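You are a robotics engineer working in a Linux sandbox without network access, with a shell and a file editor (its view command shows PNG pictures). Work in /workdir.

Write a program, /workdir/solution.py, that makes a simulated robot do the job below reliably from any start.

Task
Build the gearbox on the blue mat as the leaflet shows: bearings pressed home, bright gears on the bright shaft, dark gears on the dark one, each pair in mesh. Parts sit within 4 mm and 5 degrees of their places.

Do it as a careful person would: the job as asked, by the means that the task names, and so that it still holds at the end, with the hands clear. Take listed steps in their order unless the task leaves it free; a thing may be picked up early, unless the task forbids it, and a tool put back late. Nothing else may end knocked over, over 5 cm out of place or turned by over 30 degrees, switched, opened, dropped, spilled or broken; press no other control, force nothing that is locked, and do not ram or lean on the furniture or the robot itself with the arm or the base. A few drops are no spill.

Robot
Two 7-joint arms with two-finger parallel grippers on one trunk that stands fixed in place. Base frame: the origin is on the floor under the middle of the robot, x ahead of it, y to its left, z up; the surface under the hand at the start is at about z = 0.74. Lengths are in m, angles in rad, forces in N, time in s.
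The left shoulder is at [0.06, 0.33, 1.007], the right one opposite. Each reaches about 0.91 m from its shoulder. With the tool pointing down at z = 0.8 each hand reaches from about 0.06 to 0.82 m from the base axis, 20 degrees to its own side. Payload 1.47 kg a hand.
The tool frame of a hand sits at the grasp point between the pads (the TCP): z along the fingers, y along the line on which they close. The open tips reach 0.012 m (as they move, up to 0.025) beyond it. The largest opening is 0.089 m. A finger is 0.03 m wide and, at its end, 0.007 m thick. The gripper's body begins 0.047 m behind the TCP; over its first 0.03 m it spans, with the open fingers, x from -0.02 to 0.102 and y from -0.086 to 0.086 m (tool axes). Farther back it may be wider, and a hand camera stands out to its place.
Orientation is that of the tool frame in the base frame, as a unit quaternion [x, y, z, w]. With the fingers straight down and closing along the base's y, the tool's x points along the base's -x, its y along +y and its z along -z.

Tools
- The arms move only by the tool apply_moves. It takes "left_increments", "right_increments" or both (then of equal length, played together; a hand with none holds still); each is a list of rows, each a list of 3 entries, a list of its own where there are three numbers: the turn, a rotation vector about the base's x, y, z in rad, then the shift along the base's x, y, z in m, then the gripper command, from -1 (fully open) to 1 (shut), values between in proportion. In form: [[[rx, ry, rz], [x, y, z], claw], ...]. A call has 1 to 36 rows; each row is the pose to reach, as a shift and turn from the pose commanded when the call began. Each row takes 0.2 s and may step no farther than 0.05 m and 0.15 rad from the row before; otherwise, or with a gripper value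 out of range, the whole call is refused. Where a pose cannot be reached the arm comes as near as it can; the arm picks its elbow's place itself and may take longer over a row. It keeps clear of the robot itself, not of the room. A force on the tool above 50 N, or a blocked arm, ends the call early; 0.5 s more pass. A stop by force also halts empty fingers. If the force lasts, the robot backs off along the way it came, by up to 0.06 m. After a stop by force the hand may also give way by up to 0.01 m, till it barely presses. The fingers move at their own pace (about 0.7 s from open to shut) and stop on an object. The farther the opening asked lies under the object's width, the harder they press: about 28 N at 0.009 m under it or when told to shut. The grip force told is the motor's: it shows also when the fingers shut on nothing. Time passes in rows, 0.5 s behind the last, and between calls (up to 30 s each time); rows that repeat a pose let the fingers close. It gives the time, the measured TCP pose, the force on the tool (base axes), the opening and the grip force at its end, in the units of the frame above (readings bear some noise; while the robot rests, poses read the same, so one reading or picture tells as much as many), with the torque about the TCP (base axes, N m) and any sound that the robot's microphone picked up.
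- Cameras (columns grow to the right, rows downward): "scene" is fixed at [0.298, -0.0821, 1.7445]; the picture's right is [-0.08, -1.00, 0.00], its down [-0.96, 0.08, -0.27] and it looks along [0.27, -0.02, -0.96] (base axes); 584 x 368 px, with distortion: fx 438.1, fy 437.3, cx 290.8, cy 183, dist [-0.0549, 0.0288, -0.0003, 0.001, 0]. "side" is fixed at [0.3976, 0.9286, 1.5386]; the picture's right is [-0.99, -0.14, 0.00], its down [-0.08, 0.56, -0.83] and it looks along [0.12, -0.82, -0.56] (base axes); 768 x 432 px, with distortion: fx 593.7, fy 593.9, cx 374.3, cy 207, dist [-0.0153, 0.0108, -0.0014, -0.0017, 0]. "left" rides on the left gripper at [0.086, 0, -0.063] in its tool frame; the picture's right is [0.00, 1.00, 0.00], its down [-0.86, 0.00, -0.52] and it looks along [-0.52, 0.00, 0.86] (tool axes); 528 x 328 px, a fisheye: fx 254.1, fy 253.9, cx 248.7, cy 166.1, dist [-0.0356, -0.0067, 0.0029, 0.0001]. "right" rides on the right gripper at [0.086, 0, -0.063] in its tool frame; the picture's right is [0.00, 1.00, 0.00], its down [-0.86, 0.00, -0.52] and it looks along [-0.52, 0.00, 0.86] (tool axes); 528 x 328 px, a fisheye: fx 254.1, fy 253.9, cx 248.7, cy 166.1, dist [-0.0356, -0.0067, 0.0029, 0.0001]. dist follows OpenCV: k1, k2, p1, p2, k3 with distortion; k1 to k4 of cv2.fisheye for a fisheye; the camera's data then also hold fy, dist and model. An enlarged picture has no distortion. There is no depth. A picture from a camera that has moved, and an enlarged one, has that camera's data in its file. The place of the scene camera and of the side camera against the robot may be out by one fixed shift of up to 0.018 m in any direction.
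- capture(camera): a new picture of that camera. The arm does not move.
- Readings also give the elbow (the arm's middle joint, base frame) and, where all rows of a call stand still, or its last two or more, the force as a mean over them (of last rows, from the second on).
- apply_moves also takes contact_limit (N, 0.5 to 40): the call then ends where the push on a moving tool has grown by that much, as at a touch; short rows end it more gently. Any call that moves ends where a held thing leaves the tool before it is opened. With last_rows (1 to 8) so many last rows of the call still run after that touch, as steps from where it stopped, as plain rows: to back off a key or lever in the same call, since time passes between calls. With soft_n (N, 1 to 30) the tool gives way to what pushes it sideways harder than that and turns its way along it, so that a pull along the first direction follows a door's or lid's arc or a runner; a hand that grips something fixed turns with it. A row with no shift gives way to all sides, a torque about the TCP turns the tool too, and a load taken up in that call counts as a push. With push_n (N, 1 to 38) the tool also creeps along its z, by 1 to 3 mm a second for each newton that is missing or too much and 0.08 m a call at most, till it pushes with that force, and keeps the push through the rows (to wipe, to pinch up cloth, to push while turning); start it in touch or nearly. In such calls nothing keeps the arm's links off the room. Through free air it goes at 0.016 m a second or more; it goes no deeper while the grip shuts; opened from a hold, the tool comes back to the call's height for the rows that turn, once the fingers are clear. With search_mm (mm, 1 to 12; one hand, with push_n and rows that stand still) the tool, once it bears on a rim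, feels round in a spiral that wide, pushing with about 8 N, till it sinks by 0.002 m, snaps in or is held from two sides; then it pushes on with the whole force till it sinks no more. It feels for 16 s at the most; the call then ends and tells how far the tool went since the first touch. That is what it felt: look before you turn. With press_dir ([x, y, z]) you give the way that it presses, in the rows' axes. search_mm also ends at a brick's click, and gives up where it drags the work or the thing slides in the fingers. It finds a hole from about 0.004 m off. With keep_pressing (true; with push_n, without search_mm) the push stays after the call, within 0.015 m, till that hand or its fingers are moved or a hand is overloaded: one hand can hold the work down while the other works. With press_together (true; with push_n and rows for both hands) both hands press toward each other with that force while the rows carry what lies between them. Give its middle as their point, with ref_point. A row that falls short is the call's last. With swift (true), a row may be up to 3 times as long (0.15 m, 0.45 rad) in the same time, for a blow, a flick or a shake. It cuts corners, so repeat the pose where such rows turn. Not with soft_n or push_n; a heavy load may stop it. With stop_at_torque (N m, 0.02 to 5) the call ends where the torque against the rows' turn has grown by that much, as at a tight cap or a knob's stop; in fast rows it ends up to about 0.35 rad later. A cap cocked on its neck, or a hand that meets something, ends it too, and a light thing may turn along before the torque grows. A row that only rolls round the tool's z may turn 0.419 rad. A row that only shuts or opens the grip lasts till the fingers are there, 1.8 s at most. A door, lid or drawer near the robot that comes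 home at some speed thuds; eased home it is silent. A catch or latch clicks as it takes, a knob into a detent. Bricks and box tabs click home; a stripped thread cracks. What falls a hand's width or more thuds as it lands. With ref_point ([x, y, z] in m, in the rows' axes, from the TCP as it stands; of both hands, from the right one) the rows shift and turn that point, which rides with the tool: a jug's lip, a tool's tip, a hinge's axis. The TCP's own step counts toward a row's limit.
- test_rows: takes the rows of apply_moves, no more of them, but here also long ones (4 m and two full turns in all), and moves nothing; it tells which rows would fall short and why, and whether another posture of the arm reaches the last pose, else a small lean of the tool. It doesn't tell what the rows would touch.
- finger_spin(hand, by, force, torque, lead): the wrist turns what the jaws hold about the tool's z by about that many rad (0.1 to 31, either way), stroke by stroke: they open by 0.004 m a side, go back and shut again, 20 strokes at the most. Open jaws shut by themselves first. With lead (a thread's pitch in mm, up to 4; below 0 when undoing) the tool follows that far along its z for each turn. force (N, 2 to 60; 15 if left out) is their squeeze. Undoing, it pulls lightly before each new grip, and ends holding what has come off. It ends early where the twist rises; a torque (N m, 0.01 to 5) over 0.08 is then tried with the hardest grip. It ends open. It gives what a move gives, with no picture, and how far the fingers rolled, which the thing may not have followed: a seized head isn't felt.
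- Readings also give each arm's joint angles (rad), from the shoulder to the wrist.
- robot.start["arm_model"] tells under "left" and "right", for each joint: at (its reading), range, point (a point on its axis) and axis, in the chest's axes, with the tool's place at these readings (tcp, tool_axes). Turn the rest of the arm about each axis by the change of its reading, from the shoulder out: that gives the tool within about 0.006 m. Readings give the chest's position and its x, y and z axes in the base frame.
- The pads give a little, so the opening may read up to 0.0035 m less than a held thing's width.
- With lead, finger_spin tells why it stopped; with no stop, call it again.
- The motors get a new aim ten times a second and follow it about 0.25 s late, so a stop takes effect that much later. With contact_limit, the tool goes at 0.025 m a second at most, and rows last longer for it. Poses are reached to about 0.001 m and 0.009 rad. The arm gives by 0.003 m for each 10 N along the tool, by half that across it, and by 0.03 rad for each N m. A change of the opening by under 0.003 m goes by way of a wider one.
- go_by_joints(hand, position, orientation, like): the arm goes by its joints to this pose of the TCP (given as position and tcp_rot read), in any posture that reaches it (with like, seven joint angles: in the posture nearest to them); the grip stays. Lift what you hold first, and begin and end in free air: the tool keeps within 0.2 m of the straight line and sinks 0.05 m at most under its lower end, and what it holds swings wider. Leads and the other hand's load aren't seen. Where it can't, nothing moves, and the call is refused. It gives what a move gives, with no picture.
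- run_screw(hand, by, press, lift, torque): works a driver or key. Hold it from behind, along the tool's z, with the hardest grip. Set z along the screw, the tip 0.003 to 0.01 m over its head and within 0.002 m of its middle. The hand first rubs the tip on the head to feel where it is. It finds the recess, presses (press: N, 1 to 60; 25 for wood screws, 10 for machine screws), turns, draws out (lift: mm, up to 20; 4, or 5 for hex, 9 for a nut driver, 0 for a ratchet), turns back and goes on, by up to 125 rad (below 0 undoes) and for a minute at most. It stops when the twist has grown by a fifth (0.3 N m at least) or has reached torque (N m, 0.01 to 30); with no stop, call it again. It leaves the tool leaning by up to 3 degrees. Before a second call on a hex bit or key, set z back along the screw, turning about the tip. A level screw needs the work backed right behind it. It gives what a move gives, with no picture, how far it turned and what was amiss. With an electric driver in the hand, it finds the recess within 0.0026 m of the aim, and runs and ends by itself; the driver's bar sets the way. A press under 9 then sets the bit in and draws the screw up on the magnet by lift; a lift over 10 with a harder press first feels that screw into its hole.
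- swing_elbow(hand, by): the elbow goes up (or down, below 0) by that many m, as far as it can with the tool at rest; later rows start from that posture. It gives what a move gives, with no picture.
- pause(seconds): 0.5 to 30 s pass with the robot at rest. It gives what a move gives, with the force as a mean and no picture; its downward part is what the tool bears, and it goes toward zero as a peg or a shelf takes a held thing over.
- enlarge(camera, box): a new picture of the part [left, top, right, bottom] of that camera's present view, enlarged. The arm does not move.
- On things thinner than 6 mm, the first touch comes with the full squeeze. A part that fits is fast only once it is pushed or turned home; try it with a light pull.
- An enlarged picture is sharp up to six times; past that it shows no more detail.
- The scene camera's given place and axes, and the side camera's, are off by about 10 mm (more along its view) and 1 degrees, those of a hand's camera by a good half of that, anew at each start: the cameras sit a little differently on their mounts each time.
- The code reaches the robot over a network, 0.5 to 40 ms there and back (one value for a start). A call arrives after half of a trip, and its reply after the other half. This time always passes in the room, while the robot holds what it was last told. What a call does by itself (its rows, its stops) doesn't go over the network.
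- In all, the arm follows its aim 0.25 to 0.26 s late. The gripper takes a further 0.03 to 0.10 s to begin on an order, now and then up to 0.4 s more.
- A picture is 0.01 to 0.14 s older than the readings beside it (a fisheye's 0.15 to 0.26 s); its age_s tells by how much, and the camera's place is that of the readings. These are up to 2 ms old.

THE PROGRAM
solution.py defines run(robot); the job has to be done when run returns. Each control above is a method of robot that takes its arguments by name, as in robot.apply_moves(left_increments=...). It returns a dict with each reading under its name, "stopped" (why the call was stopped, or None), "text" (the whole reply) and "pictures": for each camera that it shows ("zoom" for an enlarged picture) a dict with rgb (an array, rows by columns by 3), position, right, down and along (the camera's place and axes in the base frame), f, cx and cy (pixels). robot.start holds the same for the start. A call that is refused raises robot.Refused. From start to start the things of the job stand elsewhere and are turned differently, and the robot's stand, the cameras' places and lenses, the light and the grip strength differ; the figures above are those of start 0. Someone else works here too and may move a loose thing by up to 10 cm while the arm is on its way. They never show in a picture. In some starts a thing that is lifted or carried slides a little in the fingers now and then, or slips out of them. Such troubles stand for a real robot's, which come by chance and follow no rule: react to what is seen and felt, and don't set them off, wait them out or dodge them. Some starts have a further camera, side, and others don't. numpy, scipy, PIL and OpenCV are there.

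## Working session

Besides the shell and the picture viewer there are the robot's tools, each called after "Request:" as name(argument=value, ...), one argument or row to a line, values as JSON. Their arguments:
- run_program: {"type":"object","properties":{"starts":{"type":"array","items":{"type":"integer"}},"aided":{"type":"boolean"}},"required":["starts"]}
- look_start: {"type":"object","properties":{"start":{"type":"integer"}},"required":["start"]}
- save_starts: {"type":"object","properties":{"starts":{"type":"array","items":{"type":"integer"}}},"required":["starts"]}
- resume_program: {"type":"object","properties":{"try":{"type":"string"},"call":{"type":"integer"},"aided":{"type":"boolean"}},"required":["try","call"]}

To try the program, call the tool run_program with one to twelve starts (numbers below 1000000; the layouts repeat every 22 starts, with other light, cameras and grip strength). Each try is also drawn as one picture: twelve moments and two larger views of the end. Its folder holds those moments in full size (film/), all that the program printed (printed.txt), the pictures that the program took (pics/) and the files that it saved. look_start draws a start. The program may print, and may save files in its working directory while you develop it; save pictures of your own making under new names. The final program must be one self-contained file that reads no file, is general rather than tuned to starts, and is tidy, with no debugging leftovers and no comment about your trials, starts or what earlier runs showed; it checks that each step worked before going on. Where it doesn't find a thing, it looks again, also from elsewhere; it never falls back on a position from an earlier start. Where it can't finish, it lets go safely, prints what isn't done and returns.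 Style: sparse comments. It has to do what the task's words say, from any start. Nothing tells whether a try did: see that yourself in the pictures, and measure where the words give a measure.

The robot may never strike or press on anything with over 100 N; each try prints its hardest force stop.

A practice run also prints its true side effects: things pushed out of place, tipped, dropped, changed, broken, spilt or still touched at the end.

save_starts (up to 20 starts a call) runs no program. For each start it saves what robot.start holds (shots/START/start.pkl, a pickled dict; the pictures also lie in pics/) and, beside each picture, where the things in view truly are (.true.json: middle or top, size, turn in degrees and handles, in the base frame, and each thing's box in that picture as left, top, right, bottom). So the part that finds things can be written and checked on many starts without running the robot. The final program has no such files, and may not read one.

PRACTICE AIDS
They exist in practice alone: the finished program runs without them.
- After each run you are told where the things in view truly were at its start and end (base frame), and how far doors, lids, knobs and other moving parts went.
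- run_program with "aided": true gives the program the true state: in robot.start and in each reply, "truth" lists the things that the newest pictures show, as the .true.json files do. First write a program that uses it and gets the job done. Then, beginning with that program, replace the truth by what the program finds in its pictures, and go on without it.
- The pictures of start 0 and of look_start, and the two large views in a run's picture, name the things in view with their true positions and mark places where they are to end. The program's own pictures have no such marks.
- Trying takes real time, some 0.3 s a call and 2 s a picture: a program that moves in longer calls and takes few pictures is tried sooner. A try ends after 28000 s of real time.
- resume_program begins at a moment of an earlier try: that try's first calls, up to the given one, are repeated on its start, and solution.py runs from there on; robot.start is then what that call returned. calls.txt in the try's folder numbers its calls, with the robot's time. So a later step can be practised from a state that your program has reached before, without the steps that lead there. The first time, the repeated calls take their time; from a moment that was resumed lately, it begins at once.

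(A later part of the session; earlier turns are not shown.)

```bash
cd /workdir && cat src/head.py src/util.py src/kin.py src/arm.py src/plan.py
```

```text
"""Builds the gearbox on the blue mat. Lengths are in m and angles in rad unless marked mm."""
import functools
import itertools
import math
import time
from dataclasses import dataclass, replace

import cv2
import numpy as np
from scipy import ndimage
from scipy.optimize import least_squares
from scipy.spatial.transform import Rotation

MM = 0.001
TABLE = 0.74
UP = np.array([0.0, 0.0, 1.0])
DOWN = np.diag([-1.0, 1.0, -1.0])


class Trouble(Exception):
    pass


def norm(v):
    return np.linalg.norm(v, axis=-1)


def unit(v):
    return v / (norm(v)[..., None] + 1e-12)


def wrap(angle, period=2 * math.pi):
    return (angle + period / 2) % period - period / 2


def turn_of(rotvec):
    return Rotation.from_rotvec(rotvec).as_matrix()


def heading(angle):
    return np.stack([np.cos(angle), np.sin(angle), 0 * np.asarray(angle)], -1)


def around(count):
    return np.arange(count) * (2 * math.pi / count)


def at_height(point, z):
    return np.array([point[0], point[1], z])


def hand_rotation(yaw, pitch=0.0):
    """Fingers down, the hand camera looking along yaw; pitch leans the fingers that way."""
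    return turn_of(np.multiply.outer(yaw, UP)) @ turn_of([0, -pitch, 0]) @ DOWN
class Kinematics:
    """One arm's joints, from robot.start["arm_model"]; works on batches of postures."""

    def __init__(self, model, chest, chest_axes):
        self.at = np.array(model["at"])
        self.range = np.array(model["range"])
        self.axes = unit(np.array(model["axis"]) @ chest_axes)
        self.points = np.array(model["point"]) @ chest_axes + chest
        self.tcp = np.array(model["tcp"]) @ chest_axes + chest
        self.tool = (np.array(model["tool_axes"]) @ chest_axes).T
        shoulder, elbow, wrist = self.points[[0, 3, 5]]
        z = self.tool[:, 2]
        self.upper, self.fore = norm(elbow - shoulder), norm(wrist - elbow)
        self.upper_bend = math.acos(abs(self.axes[2] @ unit(elbow - shoulder)))
        self.fore_bend = math.acos(abs(self.axes[4] @ unit(wrist - elbow)))
        self.hand = (self.tcp - wrist) @ z
        side = self.tcp - wrist - self.hand * z
        self.offset = norm(side)
        own = self._axes(wrist[None], z, unit(side)[None])[0][0]
        self.signs = np.sign((own * self.axes).sum(-1))
        self.zero = self._angles(self.axes, self.tool[:, 0])

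    def _axes(self, wrist, z, radial):
        line = wrist - self.points[0]
        span = norm(line)[:, None]
        line = line / span
        cos_s = (self.upper ** 2 + span ** 2 - self.fore ** 2) / (2 * self.upper * span)
        cos_w = (self.fore ** 2 + span ** 2 - self.upper ** 2) / (2 * self.fore * span)
        at_shoulder = np.arccos(np.clip(cos_s, -1, 1)) + self.upper_bend
        at_wrist = np.arccos(np.clip(cos_w, -1, 1)) + self.fore_bend
        out, down = (line * radial).sum(-1, keepdims=True), (line @ z)[:, None]
        ratio = np.cos(at_wrist) / np.hypot(out, down)
        pitch = np.arctan2(down, out) + np.arccos(np.clip(ratio, -1, 1))
        fore = np.cos(pitch) * radial + np.sin(pitch) * z
        below = unit(fore - (fore * line).sum(-1, keepdims=True) * line)
        upper = np.cos(at_shoulder) * line - np.sin(at_shoulder) * below
        one = np.ones_like(line)
        axes = [one * UP, unit(np.cross(UP, upper)), upper, np.cross(line, below), fore, np.cross(z, radial), one * z]
        possible = (span[:, 0] < self.upper + self.fore - 0.008) & (abs(ratio[:, 0]) < 0.995)
        return np.stack(axes, 1), possible

    @staticmethod
    def _angles(axes, tool_x):
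        edge = np.ones_like(axes[..., :1, :])
        before = np.concatenate([edge * [1, 0, 0], axes[..., :-1, :]], -2)
        after = np.concatenate([axes[..., 1:, :], edge * tool_x], -2)
        return np.arctan2((np.cross(before, after) * axes).sum(-1), (before * after).sum(-1))

    def in_reach(self, positions, rotations):
        return norm(positions - self.hand * rotations[..., 2] - self.points[0]) < self.upper + self.fore + self.offset

    def postures(self, position, rotation, swings=np.arange(-1.0, 0.81, 0.1)):
        """Elbow-up joint angles that reach a pose, and the wrist's swing for each."""
        z = rotation[:, 2]
        heading = position - self.hand * z - self.points[0]
        heading = math.atan2(heading[1], heading[0]) + swings
        radial = unit(np.cross(z, np.stack([-np.sin(heading), np.cos(heading), 0 * heading], -1)))
        axes, possible = self._axes(position - self.hand * z - self.offset * radial, z, radial)
        axes = axes[possible] * self.signs[:, None]
        axes = np.concatenate([axes, axes * np.array([1, -1, 1, 1, 1, 1, 1])[:, None]])
        middle = self.range.mean(1)
        joints = middle + wrap(self.at + self._angles(axes, rotation[:, 0]) - self.zero - middle)
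        within = ((joints > self.range[:, 0] + 0.12) & (joints < self.range[:, 1] - 0.12)).all(1)
        return joints[within], np.tile(swings[possible], 2)[within]

    def forward(self, joints):
        """Tool positions and rotations, and the centres of the balls that cover the links."""
        turn, shift = np.tile(np.eye(3), (len(joints), 1, 1)), np.zeros((len(joints), 3))
        points, axes = [], []
        for axis, point, sign, angle in zip(self.axes, self.points, self.signs, (joints - self.at).T):
            points.append(turn @ point + shift)
            axes.append(turn @ axis * sign)
            step = Rotation.from_rotvec(angle[:, None] * axis).as_matrix()
            shift = shift + np.einsum("nij,nj->ni", turn, point - step @ point)
            turn = turn @ step
        shoulder, elbow, wrist, flange = points[0], points[3], points[5], points[6]
        upper, hinge, fore, fork, z = axes[2:]
        balls = [shoulder + 0.19 * upper, elbow - 0.055 * hinge, elbow + 0.04 * hinge, wrist - 0.27 * fore,
                 wrist - 0.17 * fore, wrist - 0.09 * fore + 0.045 * fork, wrist - 0.04 * fore + 0.055 * fork,
                 wrist + 0.055 * fork, wrist - 0.015 * fork, flange - 0.1 * z, flange - 0.05 * z, flange]
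        return turn @ self.tcp + shift, turn @ self.tool, np.stack(balls, 1)


LINK_RADII = np.array([0.065, 0.07, 0.065, 0.06, 0.052, 0.042, 0.042, 0.044, 0.05, 0.045, 0.045, 0.047])
FULL_OPENING = 0.0888


def tip_length(opening):
    return np.interp(opening, [0, 0.015, 0.03, 0.045, 0.06, 0.075, 0.0888],
                     [0.0244, 0.0252, 0.0251, 0.0236, 0.0212, 0.0173, 0.0123])


@functools.lru_cache(maxsize=256)
def hand_balls(opening):
    """The hand as balls (x, y, z, radius) in the tool frame."""
    gap, tip = opening / 2 / MM, tip_length(opening) / MM
    knuckle = np.interp(2 * gap, [0, 22, 45, 89], [52, 62, 71, 86])
    balls = []
    for y in (gap + 0.5, gap + 7):
        balls += [(x, y, tip, 0) for x in np.linspace(-13, 13, 7)]
        balls += [(x, y, tip - up, 0) for x in (-15, 15) for up in (2, 8, 16, 28, 40)]
    balls += [(x, gap + 12, tip - up, 0) for x in (-10, -3.5, 3.5, 10) for up in (8, 22)]
    balls += [(x, gap + 8 + s * (knuckle - gap - 18), -18 - s * 34, 10) for x in (-4, 4) for s in (0, 0.35, 0.7, 1)]
    balls += [(x, y, -53, 6) for x in (-15, -5, 5, 15) for y in (5, 15, 25, 36, 47)]
    balls += [(0, y, z, r) for y in (10, 32) for z, r in ((-78, 27), (-105, 31), (-132, 36))]
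    balls += [(x, -y, z, r) for x, y, z, r in balls]
    balls += [(-38, 0, -92, 23), (-38, 0, -112, 23), (90, 0, -68, 20), (72, 0, -82, 11), (54, 0, -96, 11)]
    return np.array(balls) * MM


def placed(balls, positions, rotations):
    return positions[..., None, :] + balls[:, :3] @ np.swapaxes(rotations, -1, -2)


class Arm:
    """Moves one arm by dead reckoning from the commanded pose, and takes its pictures."""

    def __init__(self, robot, side, bench):
        start = robot.start
        self.robot, self.side, self.bench = robot, side, bench
        self.kinematics = Kinematics(start["arm_model"][side], np.array(start["chest position"]), np.array(start["chest axes"]))
        self.camera = Camera()
        self.lens = start["pictures"][side]
        self.reply, self.heard = start, []
        self.opening = FULL_OPENING
        self.held, self.width = None, 0.0
        self.other = None
        self.calibrated = self.parked = False
        self.bias, self.skew = np.zeros(3), np.eye(3)
        self.moved_at = 0.0
        self.adopt_reading()

    def read(self, name):
        return np.array(self.reply[f"{self.side}_{name}"])

    def pose(self):
        """The commanded pose, corrected by the last picture's own pose."""
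        return self.position + self.bias, self.skew @ self.rotation

    def load(self):
        return self.held.carried(*self.pose())

    def adopt_reading(self):
        self.position, self.rotation = self.read("position"), Rotation.from_quat(self.read("tcp_rot")).as_matrix()

    def act(self, control, **arguments):
        self.reply = control(**arguments)
        self.moved_at, self.parked = time.process_time(), False
        self.heard += [line for line in self.reply["text"].splitlines() if line.startswith("heard")]
        if self.reply["stopped"]:
            self.adopt_reading()
        return self.reply["stopped"]

    def send(self, poses, **options):
        claw = float(np.clip(1 - 2 * self.opening / FULL_OPENING, -1, 1))
        rows = [[list(map(float, turn)), list(map(float, shift)), claw] for turn, shift in poses]
        self.position, self.rotation = self.position + poses[-1][1], turn_of(poses[-1][0]) @ self.rotation
        return self.act(self.robot.apply_moves, **{f"{self.side}_increments": rows}, **options)

    def slide(self, *legs, **options):
        """Runs along legs, each a shift or a (shift, row length); gives why it was stopped, if so."""
        stops = [np.zeros(3)]
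        for leg in legs:
            shift, step = leg if isinstance(leg, tuple) else (leg, 0.03)
            stops += list(np.linspace(stops[-1], stops[-1] + shift, max(1, math.ceil(norm(shift) / step)) + 1)[1:])
        return self.send([(np.zeros(3), stop) for stop in stops[1:]], **options)

    def set_opening(self, opening):
        if abs(opening - self.opening) > 1e-4:
            self.opening = opening
            self.slide(np.zeros(3))

    def balls(self):
        hand = hand_balls(round(max(self.opening, float(self.read("grip_width"))), 3))
        return hand if self.held is None else np.concatenate([hand, self.held.balls()])

    def body(self, joints, hand):
        positions, rotations, links = self.kinematics.forward(joints)
        return np.concatenate([links, placed(hand, positions, rotations)], 1), np.concatenate([LINK_RADII, hand[:, 3]])

    def link_clearance(self, joints):
        return (self.bench.gap(self.kinematics.forward(joints)[2]) - LINK_RADII).min(1)

    def postures(self, position, rotation, near=None, pull=0.15):
        """Joint angles for a pose that keep the links clear, the plainest first, and their costs."""
        joints, swings = self.kinematics.postures(position, rotation)
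        if not len(joints):
            return joints, swings
        clearance = self.link_clearance(joints)
        cost = abs(swings) + 0.3 * abs(joints[:, 2]) + 25 * np.maximum(0.04 - clearance, 0) + np.maximum(abs(joints[:, 0]) - 1.7, 0)
        if near is not None:
            cost = cost + pull * abs(joints - near).sum(1)
        order = [index for index in np.argsort(cost) if clearance[index] > 0.012]
        return joints[order], cost[order]

    def stroke(self, position, rotation, rise):
        """A posture at a pose from which the tool can go straight up by rise, and its cost; or None."""
        low, costs = self.postures(position, rotation)
        high = self.postures(position + rise * UP, rotation)[0] if len(low) else ()
        for joints, cost in zip(low, costs):
            if len(high) and abs(high - joints).max(1).min() < 0.15 + 4 * rise:
                return joints, cost
        return None

    def path_is_clear(self, begin, end, hand, other):
        share = np.linspace(0, 1, 8 + int(abs(end - begin).max() * 10))[:, None]
        joints = begin + share * (end - begin)
        path = self.kinematics.forward(joints)[0]
        if norm(path - path[0] - share * (path[-1] - path[0])).max() > 0.16 or path[:, 2].min() < path[[0, -1], 2].min() - 0.03:
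            return False
        centres, radii = self.body(joints, hand)
        gaps = self.bench.gap(centres) - radii
        large = radii > 0.009
        apart = (norm(centres[:, large, None] - other[0]) - other[1]).min(2) - radii[large]
        return all((gap.min(0) > np.minimum(margin, np.minimum(gap[0], gap[-1]) - 0.003)).all()
                   for gap, margin in ((gaps, 0.012), (apart, 0.05))) and apart[-1].min() > 0.02 and gaps[-1].min() > 0

    def route(self, position, rotation, like=None):
        """Postures to pass through on the way to a pose, or None."""
        here, hand = self.read("joint angles"), self.balls()
        centres, radii = self.other.body(self.other.read("joint angles")[None], self.other.balls())
        other = centres[0, radii > 0.009], radii[radii > 0.009]
        goals = (self.postures(position, rotation, here) if like is None else self.postures(position, rotation, like, 3))[0][:3]
        for goal in goals[:2]:
            if self.path_is_clear(here, goal, hand, other):
                return [goal]
        shoulder = self.kinematics.points[0]
        detours = (0, 0.06), (0.05, 0.08), (0.03, 0.15), (0.15, 0.1), (0.25, 0.15)
        for shares, (pull, rise), goal in itertools.product(([0.5], [0], [1], [0, 1], [0, 0.5, 1]), detours, goals[:2]):
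            route = [here]
            for share in shares:
                joints = here + share * (goal - here)
                via, turned = (value[0] for value in self.kinematics.forward(joints[None])[:2])
                inward = at_height(shoulder, via[2]) - via + [0, 0.3 if self.side == "right" else 0, 0]
                route += list(self.postures(via + pull * unit(inward) + rise * UP, turned, joints, 1)[0][:1])
            route.append(goal)
            if len(route) > 2 and all(self.path_is_clear(a, b, hand, other) for a, b in zip(route, route[1:])):
                return route[1:]
        return None

    def follow(self, route, position, rotation):
        for joints in route:
            pose = (position, rotation) if joints is route[-1] else (v[0] for v in self.kinematics.forward(joints[None])[:2])
            self.position, self.rotation = pose
            stopped = self.act(self.robot.go_by_joints, hand=self.side, position=self.position.tolist(),
                               orientation=Rotation.from_matrix(self.rotation).as_quat().tolist(), like=joints.tolist())
            if stopped:
                raise Trouble(f"the {self.side} arm was stopped on its way: {stopped}")

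    def travel(self, position, rotation, like=None):
        route = self.route(position, rotation, like)
        if route is None:
            raise Trouble(f"no clear way for the {self.side} arm")
        self.follow(route, position, rotation)

    def picture(self, target=None, radius=None):
        """The whole view, or the part of it within radius of target, enlarged."""
        time.sleep(max(0.0, 0.3 - (time.process_time() - self.moved_at)))
        self.moved_at = -math.inf
        if target is None:
            data = self.robot.capture(camera=self.side)["pictures"][self.side]
        else:
            right, down, along = CAMERA_AXES @ self.rotation.T
            lens = Picture(dict(self.lens, position=self.position + self.rotation @ CAMERA_PLACE, right=right, down=down, along=along), self.camera)
            half = np.clip(lens.focus[0] * math.atan(radius / norm(target - lens.eye)), 24, lens.size.min() / 2)
            middle = np.clip(lens.project(target), half, lens.size - half)
            data = self.robot.enlarge(camera=self.side, box=np.round([*(middle - half), *(middle + half)]).tolist())["pictures"]["zoom"]
        picture = Picture(data, self.camera, float(self.read("grip_width")))
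        position, rotation = picture.tool()
        self.bias, self.skew = position - self.position, rotation @ self.rotation.T
        return picture

    def view(self, target, radius, distance, unlike=(), without=None, pitches=(0.0, -0.25, 0.25, 0.5)):
        """Takes the camera to a clear sight of target, away from the eyes in unlike; None if it can't."""
        hand, yaws = self.balls(), around(16) + 0.2
        rotations = np.concatenate([hand_rotation(yaws, pitch) for pitch in pitches])
        rays = rotations @ [-0.276, 0, 0.961]
        eyes = target - distance * rays
        positions = eyes - rotations @ CAMERA_PLACE
        costs = 3 * (1 + rays[:, 2]) + norm(positions - self.position) + 0.1 * norm(rotations[..., 0] - self.rotation[:, 0])
        costs += sum(1.5 * np.exp(-(norm(unit(target - other) - rays) / 0.4) ** 2) for other in unlike)
        costs += 3 * self.bench.hidden(target + 0.007 * heading(around(4))[:, None], eyes, without).mean(0)
        clear = (self.bench.gap(placed(hand, positions, rotations)) - hand[:, 3]).min(1) > 0.02
        options = []
        for index in np.argsort(costs):
            if clear[index] and len(options) < 8:
                options += [(costs[index] + 0.5 * cost, index) for cost in self.postures(positions[index], rotations[index])[1][:1]]
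        for _, index in sorted(options)[:4]:
            route = self.route(positions[index], rotations[index])
            if route:
                self.follow(route, positions[index], rotations[index])
                return self.picture(target, radius)
        return None
YAWS = around(48)
RELEASE = 0.0045


@dataclass
class Stroke:
    """A pose that the tool goes straight down to."""
    cost: float
    position: np.ndarray
    rotation: np.ndarray
    joints: np.ndarray
    rise: float
    opening: float
    drop: float = 0.0


@dataclass
class Plan:
    cost: float
    arm: Arm
    width: float
    pick: Stroke
    place: Stroke
    target: Part


def clearances(bench, positions, rotations, hand, heights, without=None):
    """For each pose and each height over it: the least gap between the hand and anything else."""
    centres = placed(hand, positions, rotations)[:, None] + heights[:, None, None] * UP
    return (bench.gap(centres, without) - hand[:, 3] - 0.002 * (hand[:, 3] > 0)).min(-1)


def tightness(gaps):
    return 2.5 * np.clip(1 - gaps / 0.005, 0, 1) ** 2


def best_stroke(arm, costs, positions, rotations, rise, limit):
    """The cheapest of these poses that the arm can work at: its cost, index and posture."""
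    best = limit, None, None
    for index in np.argsort(costs):
        if costs[index] >= best[0]:
            break
        stroke = arm.stroke(positions[index], rotations[index], rise)
        if stroke and costs[index] + 0.6 * stroke[1] < best[0]:
            best = costs[index] + 0.6 * stroke[1], index, stroke[0]
    return best


def grips(part):
    """Ways to take a part: cost, width, opening, pitch, yaws, and a point of the pads with the place it goes to."""
    kind, ways = part.kind, []
    for (rank, (radius, bite)), (fine, margin) in itertools.product(enumerate(kind.holds), enumerate((0.01, 0.0055, 0.0035))):
        width = 2 * radius * MM
        base, tip = 0.3 * rank + 0.5 * fine ** 2, tip_length(width)
        if part.upright or not kind.slender:
            for pitch, shift in itertools.product((0, 0.12, 0.25, 0.4, 0.55, 0.7), (0, 4, -4, 8, -8)):
                if bite - (14 - shift) * math.sin(pitch) > 1.3:
                    ways += [(base + 1.6 * pitch + 0.006 * shift ** 2, width, width + margin, sign * pitch, YAWS,
                              np.array([sign * shift * MM, 0, tip]), part.at(bite)) for sign in ((1, -1) if pitch else (1,))]
        else:
            yaw, floor = math.atan2(part.axis[1], part.axis[0]), part.at(kind.height / 2)[2] - kind.radius * MM
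            for pitch, along in itertools.product((-1.05, -0.9, -0.75, -0.6, 0.45, 0.6), (0, 6, 11)):
                if bite + along < kind.height - 2:
                    ways.append((base + abs(abs(pitch) - 0.85) + 0.03 * abs(along - 6), width, width + margin + 0.004, pitch,
                                 np.array([yaw + math.pi * (pitch > 0)]), np.array([math.copysign(0.014, pitch), 0, tip]),
                                 at_height(part.at(bite + along), floor + 0.002)))
    return sorted(ways, key=lambda way: way[0])


def plan_place(arm, held, width, target, most_drop, limit=9.0, near=None):
    """How to lower a held part to target; it may have to be let go up to most_drop above."""
    bench = arm.bench
    rotations = hand_rotation(YAWS, math.atan2(-held.axis[0], -held.axis[2]))
    positions = target.foot - rotations @ held.foot
    hand = np.concatenate([hand_balls(width + RELEASE), hand_balls(width)[:42]])
    heights = np.array([0, 1.5, 3, 4.5, 6, 7.5, 9, 11, 14, 20, 30, 45, 65, 90]) * MM
    gaps = np.minimum.accumulate(clearances(bench, positions, rotations, hand, heights)[:, ::-1], 1)[:, ::-1]
    options = np.where(gaps[:, :7] > 0.0006, heights[:7] * 120 + 0.5 * tightness(gaps[:, 3:10]), np.inf)
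    options[:, heights[:7] > most_drop] = np.inf
    drops, costs = heights[options.argmin(1)], options.min(1)
    if near is not None:
        costs += 0.08 * norm(rotations[..., 0] - near[:, 0])
    rise = max(bench.skyline(target.foot) + 0.018 - target.foot[2], 0.045)
    cost, index, joints = best_stroke(arm, costs, positions, rotations, rise, limit)
    if index is None:
        return None
    return Stroke(cost, positions[index], rotations[index], joints, rise, width + RELEASE, drops[index])


def plan_move(arm, part, target, most_drop, most_lean, limit=9.0):
    """The best way for an arm to take a part and bring it to target, or None."""
    bench, best, places = arm.bench, None, {}
    for base, width, opening, pitch, yaws, point, goal in grips(part):
        if base >= limit:
            break
        rotations = hand_rotation(yaws, pitch)
        positions = goal - rotations @ point
        held = part.relative(positions[0], rotations[0])
        rise = max(0.045, part.at(part.kind.height)[2] + 0.018 - goal[2])
        within = arm.kinematics.in_reach(positions, rotations)
        key = (width, *held.foot.round(4), *held.axis.round(3))
        if math.acos(min(-held.axis[2], 1)) > most_lean or not within.any() or places.get(key, True) is None:
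            continue
        positions, rotations = positions[within], rotations[within]
        hand = np.concatenate([hand_balls(opening), hand_balls(width)[:42]])
        gaps = clearances(bench, positions, rotations, hand, np.array([0, 0.005, 0.018, 0.032, rise]), part)
        costs = np.where(gaps.min(1) > 0.0007, base + tightness(gaps[:, 1:].min(1)), np.inf)
        if costs.min() >= limit:
            continue
        eyes = positions + rise * UP + rotations @ CAMERA_PLACE
        costs += 0.8 * bench.hidden(part.ring(*part.kind.marks[0], 6)[0][:, None], eyes, part).mean(0)
        costs += 0.05 * norm(rotations[..., 0] - arm.rotation[:, 0])
        cost, index, joints = best_stroke(arm, costs, positions, rotations, rise, limit)
        if index is None:
            continue
        if key not in places:
            places[key] = plan_place(arm, held, width, target, most_drop, limit - base, rotations[index])
        place = places[key]
        if place and cost + place.cost < limit:
            best = Plan(cost + place.cost, arm, width, Stroke(cost, positions[index], rotations[index], joints, rise, opening), place, target)
            limit = best.cost - 0.25
    return best
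```

```bash
cd /workdir && cat src/job.py
```

```text
@dataclass(frozen=True)
class Step:
    """One part's place in mm: its foot when home, where it enters, and how far it may sink by itself."""
    kind: Kind
    place: tuple
    foot: float
    mouth: float
    drop: float


def gear_pair(level):
    return [Step(BRIGHT_GEARS[level], BRIGHT_SEAT, 45 + 12 * level, 124, 9), Step(DARK_GEARS[level], DARK_SEAT, 45 + 12 * level, 114, 9)]


STEPS = [Step(BEARING, BRIGHT_SEAT, 32, 38, 7.5), Step(BEARING, DARK_SEAT, 32, 38, 7.5),
         Step(BRIGHT_SHAFT, BRIGHT_SEAT, 22, 42, 3), Step(DARK_SHAFT, DARK_SEAT, 22, 42, 3), Step(SPINDLE, SPINDLE_HOLE, 22, 38, 6),
         *gear_pair(0), Step(PINION, SPINDLE_HOLE, 45, 84, 9), *gear_pair(1), *gear_pair(2), *gear_pair(3),
         Step(COLLAR, BRIGHT_SEAT, 93, 124, 6), Step(COLLAR, DARK_SEAT, 93, 114, 6), Step(DRUM, DRUM_HOLE, 22, 38, 6),
         *(Step(DOWEL, hole, 45, RIM, 3) for hole in DOWEL_HOLES)]
PARKS = {"left": (np.array([0.3, 0.45, 1.05]), hand_rotation(1.0)), "right": (np.array([0.36, -0.27, 1.03]), hand_rotation(3.5))}
OVERVIEWS = ((0.5, -0.25, 6.0), (0.5, 0.05, 0.2), (0.4, -0.1, 0.3), (0.55, -0.1, 3.0), (0.5, -0.2, 1.6))


class Job:
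    def __init__(self, robot):
        self.bench = Bench()
        self.right, self.left = Arm(robot, "right", self.bench), Arm(robot, "left", self.bench)
        self.right.other, self.left.other = self.left, self.right
        self.todo = list(STEPS)
        self.recent = []

    # ---- getting to know the bench

    def park(self, arm):
        if not arm.parked:
            arm.travel(*PARKS[arm.side])
            arm.parked = True

    def use(self, arm):
        self.park(arm.other)
        if not arm.calibrated:
            self.calibrate(arm)
        return arm

    def calibrate(self, arm):
        bench, pictures = self.bench, []
        arm.set_opening(0.0)
        for _ in range(7):
            picture = arm.view(bench.case.spot((15, -2), RIM + 3), 0.13, 0.28, [each.eye for each in pictures])
            pictures += [picture] if picture else []
            if len(pictures) >= (4 if arm is self.right else 3):
                case, fits = calibrate(pictures, bench.case)
                trace("calibrated", arm.side, case.pose * 1e3, fits, arm.camera.mount * 1e3)
                pictures = [each for each, count in zip(pictures, fits) if count >= 6]
                if len(pictures) == len(fits):
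                    arm.calibrated = True
                    if arm is self.right:
                        bench.set_case(case)
                        self.recent = pictures
                    return
        raise Trouble(f"the {arm.side} camera could not be matched to the case")

    def find_bench(self):
        bench, arm, pictures, best = self.bench, self.right, [], (0, None)
        self.park(self.left)
        arm.set_opening(0.0)
        for x, y, yaw in OVERVIEWS:
            arm.travel(np.array([x, y, 1.12]), hand_rotation(yaw, 0.1))
            pictures.append(arm.picture())
            if best[0] < 0.35:
                best = max(best, locate(pictures[-1:], rim_outline(), np.array([0.62, -0.1, TABLE]), 0.4, 0.002, around(90)), key=lambda fit: fit[0])
            if len(pictures) > 1 and best[0] > 0.35:
                break
        if best[0] < 0.25:
            raise Trouble("the case was not found")
        bench.set_case(best[1])
        self.calibrate(arm)
        bench.mat = settle(pictures, mat_outline(), bench.mat, (6, 4, 2))
        bench.leaflet = settle(pictures, leaflet_outline(), bench.leaflet, (8, 5, 3, 2))
        score, rack = locate(pictures, rack_outline(), bench.mat.pose, 0.4, 0.002, around(90))
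        bench.rack = settle(pictures, rack_outline(), rack, (2, 1.5))
        picture = arm.view(bench.rack.spot((0, 0), 28), 0.14, 0.36)
        if picture:
            bench.rack = settle([picture], rack_outline(), bench.rack, (6, 3, 2))
            self.recent.append(picture)
        trace("bench", best[0], score, (bench.mat.pose - bench.case.pose) * 1e3, (bench.leaflet.pose - bench.case.pose) * 1e3, bench.rack.pose * 1e3)

    def wanted(self):
        return [step.kind for step in self.todo]

    def missing(self, kinds):
        found = [part.kind for part in self.bench.loose if part.sure]
        return [kind for kind in dict.fromkeys(kinds) if found.count(kind) < kinds.count(kind)]

    def observe(self, picture):
        recheck(self.bench, picture)
        discover(self.bench, picture, standing_guesses(self.bench, picture, list(dict.fromkeys(self.wanted()))))
        trace("loose", self.bench)

    def look(self, target, radius, distance, unlike=(), without=None, arms=None):
        for arm in arms or (self.right, self.left):
            for farther in (0, 0.07):
                if arm.kinematics.in_reach(target + (distance - 0.1) * UP, hand_rotation(around(16), 0.5)).any():
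                    picture = self.use(arm).view(target, radius, distance + farther, unlike, without)
                    if picture:
                        self.observe(picture)
                        return picture
        return None

    def look_at(self, part, arms=None):
        unlike = [] if part.sure else [eye for _, eye in part.sights]
        target = part.at(part.kind.height * (0.6 if part.kind.height > 40 else 1) + 1)
        return self.look(target, 0.095, 0.23 + 0.0004 * part.kind.height, unlike, part, arms)

    def search(self, kinds, focus=None, most_views=30):
        """Looks over the table, first round focus, till all of these kinds are found."""
        bench, pictures, doubted = self.bench, [], []
        cells = square_grid(bench.mat.spot((-100, 0)), 0.42, 0.02)
        support = bench.support(cells)
        cells = cells + (np.nan_to_num(support)[..., None] + 14) * MM * UP
        ahead = -MAT_HALF[0] - bench.mat.local(cells)[0]
        interest = np.isfinite(support) * np.clip(1.2 - ahead / 180, 0, 1) * (abs(bench.mat.local(cells)[1]) < MAT_HALF[1] + 30)
        if focus is not None:
            interest *= 0.1 + np.exp(-(norm((cells - focus)[..., :2]) / 0.13) ** 2)
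        unseen = np.ones(interest.shape)

        def note(picture):
            pictures.append(picture)
            sight = picture.eye - cells
            shown = (interest > 0) & (norm(sight) < 0.5) & (unit(sight)[..., 2] > 0.65) & picture.past_fingers(cells)
            shown &= picture.shows(picture.project(cells), 30) & picture.shows(picture.project(cells + 0.05 * UP), 10)
            shown[shown] = ~bench.hidden(cells[shown], picture.eye)
            unseen[shown] *= 0.15

        for picture in self.recent:
            note(picture)
        self.recent, searched = [], 0
        for view in range(most_views):
            lacking = self.missing(kinds)
            if not lacking:
                return True
            open_share = (interest * unseen).sum() / interest.sum()
            if open_share < 0.2 or focus is not None:
                for picture in pictures[searched:]:
                    discover(bench, picture, lying_guesses(bench, picture, [kind for kind in lacking if kind.slender]))
                searched = len(pictures)
            doubts = [part for part in bench.loose if part.kind in lacking and not part.sure and doubted.count(part) < 2]
            trace("search", view, open_share, [kind.name for kind in lacking], len(doubts))
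            if doubts and (open_share < 0.2 or focus is not None or len(doubts) >= len(lacking)):
                doubted.append(max(doubts, key=lambda part: part.score))
                picture = self.look_at(doubted[-1])
            else:
                wide = open_share > 0.08 and focus is None
                gain = cv2.GaussianBlur(interest * unseen ** 2, (0, 0), 3.5 if wide else 2) * np.isfinite(support)
                target = cells[np.unravel_index((gain / (1 + norm(cells - self.right.position))).argmax(), gain.shape)]
                unseen *= 1 - 0.6 * np.exp(-(norm(cells - target) / 0.07) ** 2)
                unlike = [each.eye for each in pictures if norm(each.middle() - target) < 0.1]
                picture = self.look(target, 0.2 if wide else 0.14, 0.37 if wide else 0.3, unlike)
            if picture:
                note(picture)
        return not self.missing(kinds)

    # ---- handling a part

    def home(self, step):
        return Part(step.kind, self.bench.case.spot(step.place, step.foot), UP)

    def plan(self, part, step):
        """Straight to its place if that can be done well, else to a spot from which it can."""
        lean = 0.9 if part.kind.height > 40 else 0.3
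        best = plan_move(self.right, part, self.home(step), step.drop * MM, lean, 6.0)
        spot = self.bench.free_spot(part.kind)
        for arm, penalty in ((self.right, 2.0), (self.left, 3.0)):
            if norm(spot.foot - part.foot) > 0.02 and (best is None or best.cost > penalty):
                relay = plan_move(arm, part, spot, 0.0015, 1.2, best.cost - penalty if best else 9.0)
                best = replace(relay, cost=relay.cost + penalty) if relay else best
        return best

    def choose(self, step):
        """A part for the step, just looked at, and how to move it."""
        bench, focus = self.bench, None
        for _ in range(6):
            if not self.search([step.kind], focus):
                raise Trouble("it was not found")
            parts = [part for part in bench.loose if part.kind == step.kind and part.sure]
            part = min(parts, key=lambda each: norm(each.foot - self.home(step).foot) - each.score / 2 + self.failures.count(each))
            sights, focus = len(part.sights), part.foot
            picture = self.look_at(part, None if self.right.kinematics.in_reach(part.foot, hand_rotation(YAWS, 0.4)).any() else [self.left])
            self.recent = [picture] if picture else []
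            if part in bench.loose:
                plan = self.plan(part, step)
                trace("plan", part, plan, len(part.sights) - sights)
                if plan:
                    return part, plan
                self.failures.append(part)
                raise Trouble("there is no room to take hold of it")
        raise Trouble("it did not stay where it was seen")

    def pick(self, part, plan):
        arm, stroke, bench = self.use(plan.arm), plan.pick, self.bench
        planned = part.centre
        arm.set_opening(stroke.opening)
        arm.travel(stroke.position + stroke.rise * UP, stroke.rotation, stroke.joints)
        picture = arm.picture(part.centre, 0.03 + 0.0005 * part.kind.height)
        found = sighted(bench, part, picture, part)
        trace("hover", found, found and (found.centre - planned) * 1e3)
        if found and found.score < 0.2:
            bench.loose.remove(part)
            raise Trouble("it has been moved")
        if found:
            part.foot, part.axis = found.foot, found.axis
        shift = stroke.position + part.centre - planned - arm.pose()[0]
        free = max(-shift[2] - 0.03, 0) if part.kind.height < 40 else 0
        if arm.slide(at_height(shift, -free), (shift[2] + free) * UP, contact_limit=6):
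            trace("blocked", arm.pose()[0] - stroke.position)
            if arm.pose()[0][2] - stroke.position[2] > 0.002:
                arm.slide(0.04 * UP)
                raise Trouble("the fingers met something on the way down")
        held = part.relative(*arm.pose())
        arm.set_opening(max(plan.width - 0.01, 0))
        width = float(arm.read("grip_width"))
        trace("gripped", width * 1e3, plan.width * 1e3, held.foot * 1e3, arm.read("ft_force"))
        if not -0.0035 < width - plan.width < 0.002:
            arm.set_opening(stroke.opening)
            arm.slide(stroke.rise * UP)
            raise Trouble("the fingers did not close on it")
        bench.loose.remove(part)
        arm.held, arm.width = Part(part.kind, held.foot * [1, 0, 1], unit(held.axis * [1, 0, 1])), plan.width
        self.lift(arm, stroke.rise)

    def lift(self, arm, least):
        hand = arm.balls()
        for rise in (0.14, 0.1, 0.07, least):
            gaps = clearances(self.bench, arm.position[None], arm.rotation[None], hand, np.linspace(least, rise, 4))
            if rise <= least or (gaps.min() > min(0.01, gaps[0, 0] - 0.001) and arm.stroke(arm.position, arm.rotation, rise)):
                break
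        if arm.slide((0.006 * UP, 0.003), (max(rise, least) - 0.006) * UP):
            raise Trouble(f"the lift was stopped: {arm.reply['stopped']}")

    def check_load(self, arm, picture):
        """Measures how the part sits in the fingers."""
        load, (_, rotation) = arm.load(), arm.pose()
        x, y, z = rotation.T
        freedoms = np.array([[*(0.002 * x), 0, 0, 0], [*(0.002 * z), 0, 0, 0], [*(0.001 * y), 0, 0, 0], [0, 0, 0, *(0.03 * y)]])
        found = sighted(self.bench, load, picture, span=0, freedoms=freedoms)
        trace("load", found, found and (found.relative(*arm.pose()).foot - arm.held.foot) * 1e3, found and (found.axis - load.axis) @ rotation * 57.3)
        if float(arm.read("grip_width")) < arm.width - 0.005:
            raise Trouble("it slipped out of the fingers")

    def case_offset(self, arm, picture):
        """How far the case lies from where it is thought to be, as seen in this one picture."""
        points, tangents = self.bench.case.lay(*joined(rim_holes()))
        rays = points[:, None] + unit(picture.eye - points)[:, None] * RAY_STOPS[:, None]
        shown = picture.shows(picture.project(points), 8) & picture.past_fingers(points) & (arm.load().gap(rays).min(1) > 0.001)
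        shown &= ~self.bench.hidden(points, picture.eye)
        if shown.sum() < 40:
            return np.zeros(3)
        offset = fit_edges([picture], lambda shift, _: (points[shown] + shift, tangents[shown]), np.zeros(3), np.full(3, 0.001), (6, 3, 2))
        support = picture.edge_support(points[shown] + offset, tangents[shown], 0.0005).mean()
        trace("case offset", offset * 1e3, offset @ arm.rotation * 1e3, shown.sum(), support)
        return offset if support > 0.5 and norm(offset) < 0.003 else np.zeros(3)

    def lower(self, arm, goal, mouth, gentle):
        """Lowers the held part's foot to goal, slowly where it enters; gives how far it stopped short."""
        shift = goal - arm.load().foot
        before = min(arm.load().foot[2] - mouth - 0.002, -shift[2])
        slow = min(0.005, -shift[2] - max(before, 0))
        legs = [at_height(shift, -max(before, 0) / 2), -max(before, 0) / 2 * UP, (-slow * UP, 0.001), (shift[2] + max(before, 0) + slow) * UP]
        stopped = arm.slide(*legs, contact_limit=gentle)
        short = arm.load().foot[2] - goal[2]
        trace("lowered", stopped, short * 1e3, arm.read("ft_force") @ arm.rotation)
        if float(arm.read("grip_width")) < arm.width - 0.005:
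            raise Trouble("it slipped out of the fingers")
        return short

    def insert(self, arm, stroke, step):
        target = self.home(step)
        mouth = self.bench.case.spot(step.place, step.mouth)[2]
        arm.slide((mouth + 0.012 - arm.load().foot[2]) * UP)
        picture = arm.picture(at_height(target.foot, max(mouth, target.foot[2] + 0.02)), 0.085)
        self.check_load(arm, picture)
        offset = self.case_offset(arm, picture)
        goal, mouth = target.foot + offset + (stroke.drop or -0.0007) * UP, mouth + offset[2]
        short = self.lower(arm, goal, mouth, 3 if step.kind is DOWEL else 5)
        for _ in range(4):
            foot = arm.load().foot
            if short < 0.0025 or (step.kind is BEARING and foot[2] < mouth + 0.003):
                return
            if foot[2] > mouth - 0.0025:
                arm.send([(np.zeros(3), np.zeros(3))] * 2, push_n=10, search_mm=3, press_dir=[0, 0, -1])
                arm.adopt_reading()
                trace("searched", arm.reply["text"][:400], (arm.load().foot - foot) * 1e3)
                goal = at_height(arm.load().foot, goal[2])
            elif step.kind.teeth and short < 0.011:
                swing = 0.5 * math.pi / step.kind.teeth
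                turns = [angle * swing * UP for angle in (0.5, 1, 0.5, 0, -0.5, -1, -0.5, 0)]
                arm.send([(turn, -0.0004 * index * UP) for index, turn in enumerate(turns, 1)], ref_point=(foot - arm.pose()[0]).tolist())
                trace("twisted", arm.read("ft_force"))
            if arm.load().foot[2] > goal[2]:
                short = self.lower(arm, goal, 1.0, 10)
            else:
                short = 0
        raise Trouble("it would not go in")

    def release(self, arm, stroke):
        arm.set_opening(stroke.opening)
        arm.held = None
        arm.slide((0.004 * UP, 0.002), (stroke.position[2] + stroke.rise - 0.004 - arm.position[2]) * UP)

    def carry(self, arm, stroke):
        arm.travel(stroke.position + stroke.rise * UP, stroke.rotation, stroke.joints)

    def stand_down(self, arm, stroke, spot):
        self.carry(arm, stroke)
        picture = arm.picture(spot.foot + 0.03 * UP, 0.07)
        self.check_load(arm, picture)
        self.lower(arm, spot.foot - 0.001 * UP, spot.foot[2] + 0.002, 4)
        stood = replace(arm.load(), sights=((0.5, picture.eye + UP),) * 2)
        self.bench.loose.append(replace(stood, foot=at_height(stood.foot, spot.foot[2]), axis=UP))
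        self.release(arm, stroke)

    def press(self, place, top):
        """Presses on a bearing or its shaft with the shut finger tips; gives how far above top they stop."""
        arm, point = self.use(self.right), self.bench.case.spot(place, top)
        arm.set_opening(0.0)
        tip = Part(DOWEL, np.array([0, 0, tip_length(0) + 0.002]), -UP)
        stroke = plan_place(arm, tip, 0.0, Part(DOWEL, point, UP), 0, near=arm.rotation)
        if stroke is None:
            raise Trouble("there is no room to press")
        shift = stroke.position + stroke.rise * UP - arm.position
        if norm(shift) > 0.05 or norm(stroke.rotation[:, 0] - arm.rotation[:, 0]) + norm(stroke.rotation[:, 2] - arm.rotation[:, 2]) > 0.01:
            self.carry(arm, stroke)
        shift = point + tip_length(0) * UP - arm.pose()[0]
        arm.slide(at_height(shift, 0), (shift[2] + 0.012) * UP)
        arm.slide((-0.02 * UP, 0.002), contact_limit=16)
        high = arm.pose()[0][2] - tip_length(0) - point[2]
        trace("pressed", high * 1e3, arm.heard)
        arm.slide((stroke.rise - high) * UP)
        return high

    def seated(self, arm, step):
        """How far above its place the part is seen; None if it is not seen there."""
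        target = self.home(step)
        picture = arm.picture(target.at(step.kind.height), 0.05)
        up = np.array([[0, 0, 0.004, 0, 0, 0], [0, 0, 0, 0, 0, 0.001]])
        fits = [sighted(self.bench, target.moved(high * UP), picture, span=0, freedoms=up) for high in np.arange(0, 0.013, 0.002)]
        best = max((fit for fit in fits if fit), key=lambda fit: fit.score, default=None)
        trace("seated", best, best and (best.foot[2] - target.foot[2]) * 1e3)
        return best.foot[2] - target.foot[2] if best and best.score > 0.25 else None

    def attempt(self, step):
        """Moves the step's part once: to its place (True), or to where it can be taken better."""
        part, plan = self.choose(step)
        arm = plan.arm
        self.pick(part, plan)
        if norm(plan.target.foot - self.home(step).foot) > 1e-6:
            self.stand_down(arm, plan.place, plan.target)
            return False
        self.carry(arm, plan.place)
        self.insert(arm, plan.place, step)
        self.release(arm, plan.place)
        self.seated(arm, step)
        if step.kind is BEARING:
            self.press(step.place, 42)
        self.bench.fitted.append(self.home(step))
        return True

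    def recover(self):
        for arm in (self.right, self.left):
            if arm.held is not None and float(arm.read("grip_width")) < arm.width - 0.005:
                arm.held = None
            if arm.held is not None:
                self.lift(arm, 0.045)
                spot = self.bench.free_spot(arm.held.kind)
                stroke = plan_place(arm, arm.held, arm.width, spot, 0.003)
                if stroke is None:
                    raise Trouble("there is nowhere to put it down")
                self.stand_down(arm, stroke, spot)

    def build(self):
        self.failures = []
        self.find_bench()
        for picture in self.recent:
            self.observe(picture)
        self.search(self.wanted())
        self.bench.surveyed = True
        while self.todo:
            step = self.todo[0]
            for attempt in range(8):
                trace("STEP", step.kind.name, attempt)
                try:
                    if self.attempt(step):
                        break
                except Trouble as trouble:
                    print(f"{step.kind.name}: {trouble}")
                    self.recover()
            else:
                raise Trouble(f"the {step.kind.name} could not be fitted")
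            self.todo.pop(0)


def run(robot):
    job = Job(robot)
    try:
        job.build()
        job.park(job.right)
        print("The gearbox is built.")
    except (Trouble, robot.Refused) as trouble:
        print(f"Stopped: {trouble}. Not fitted: {', '.join(step.kind.name for step in job.todo)}.")
```

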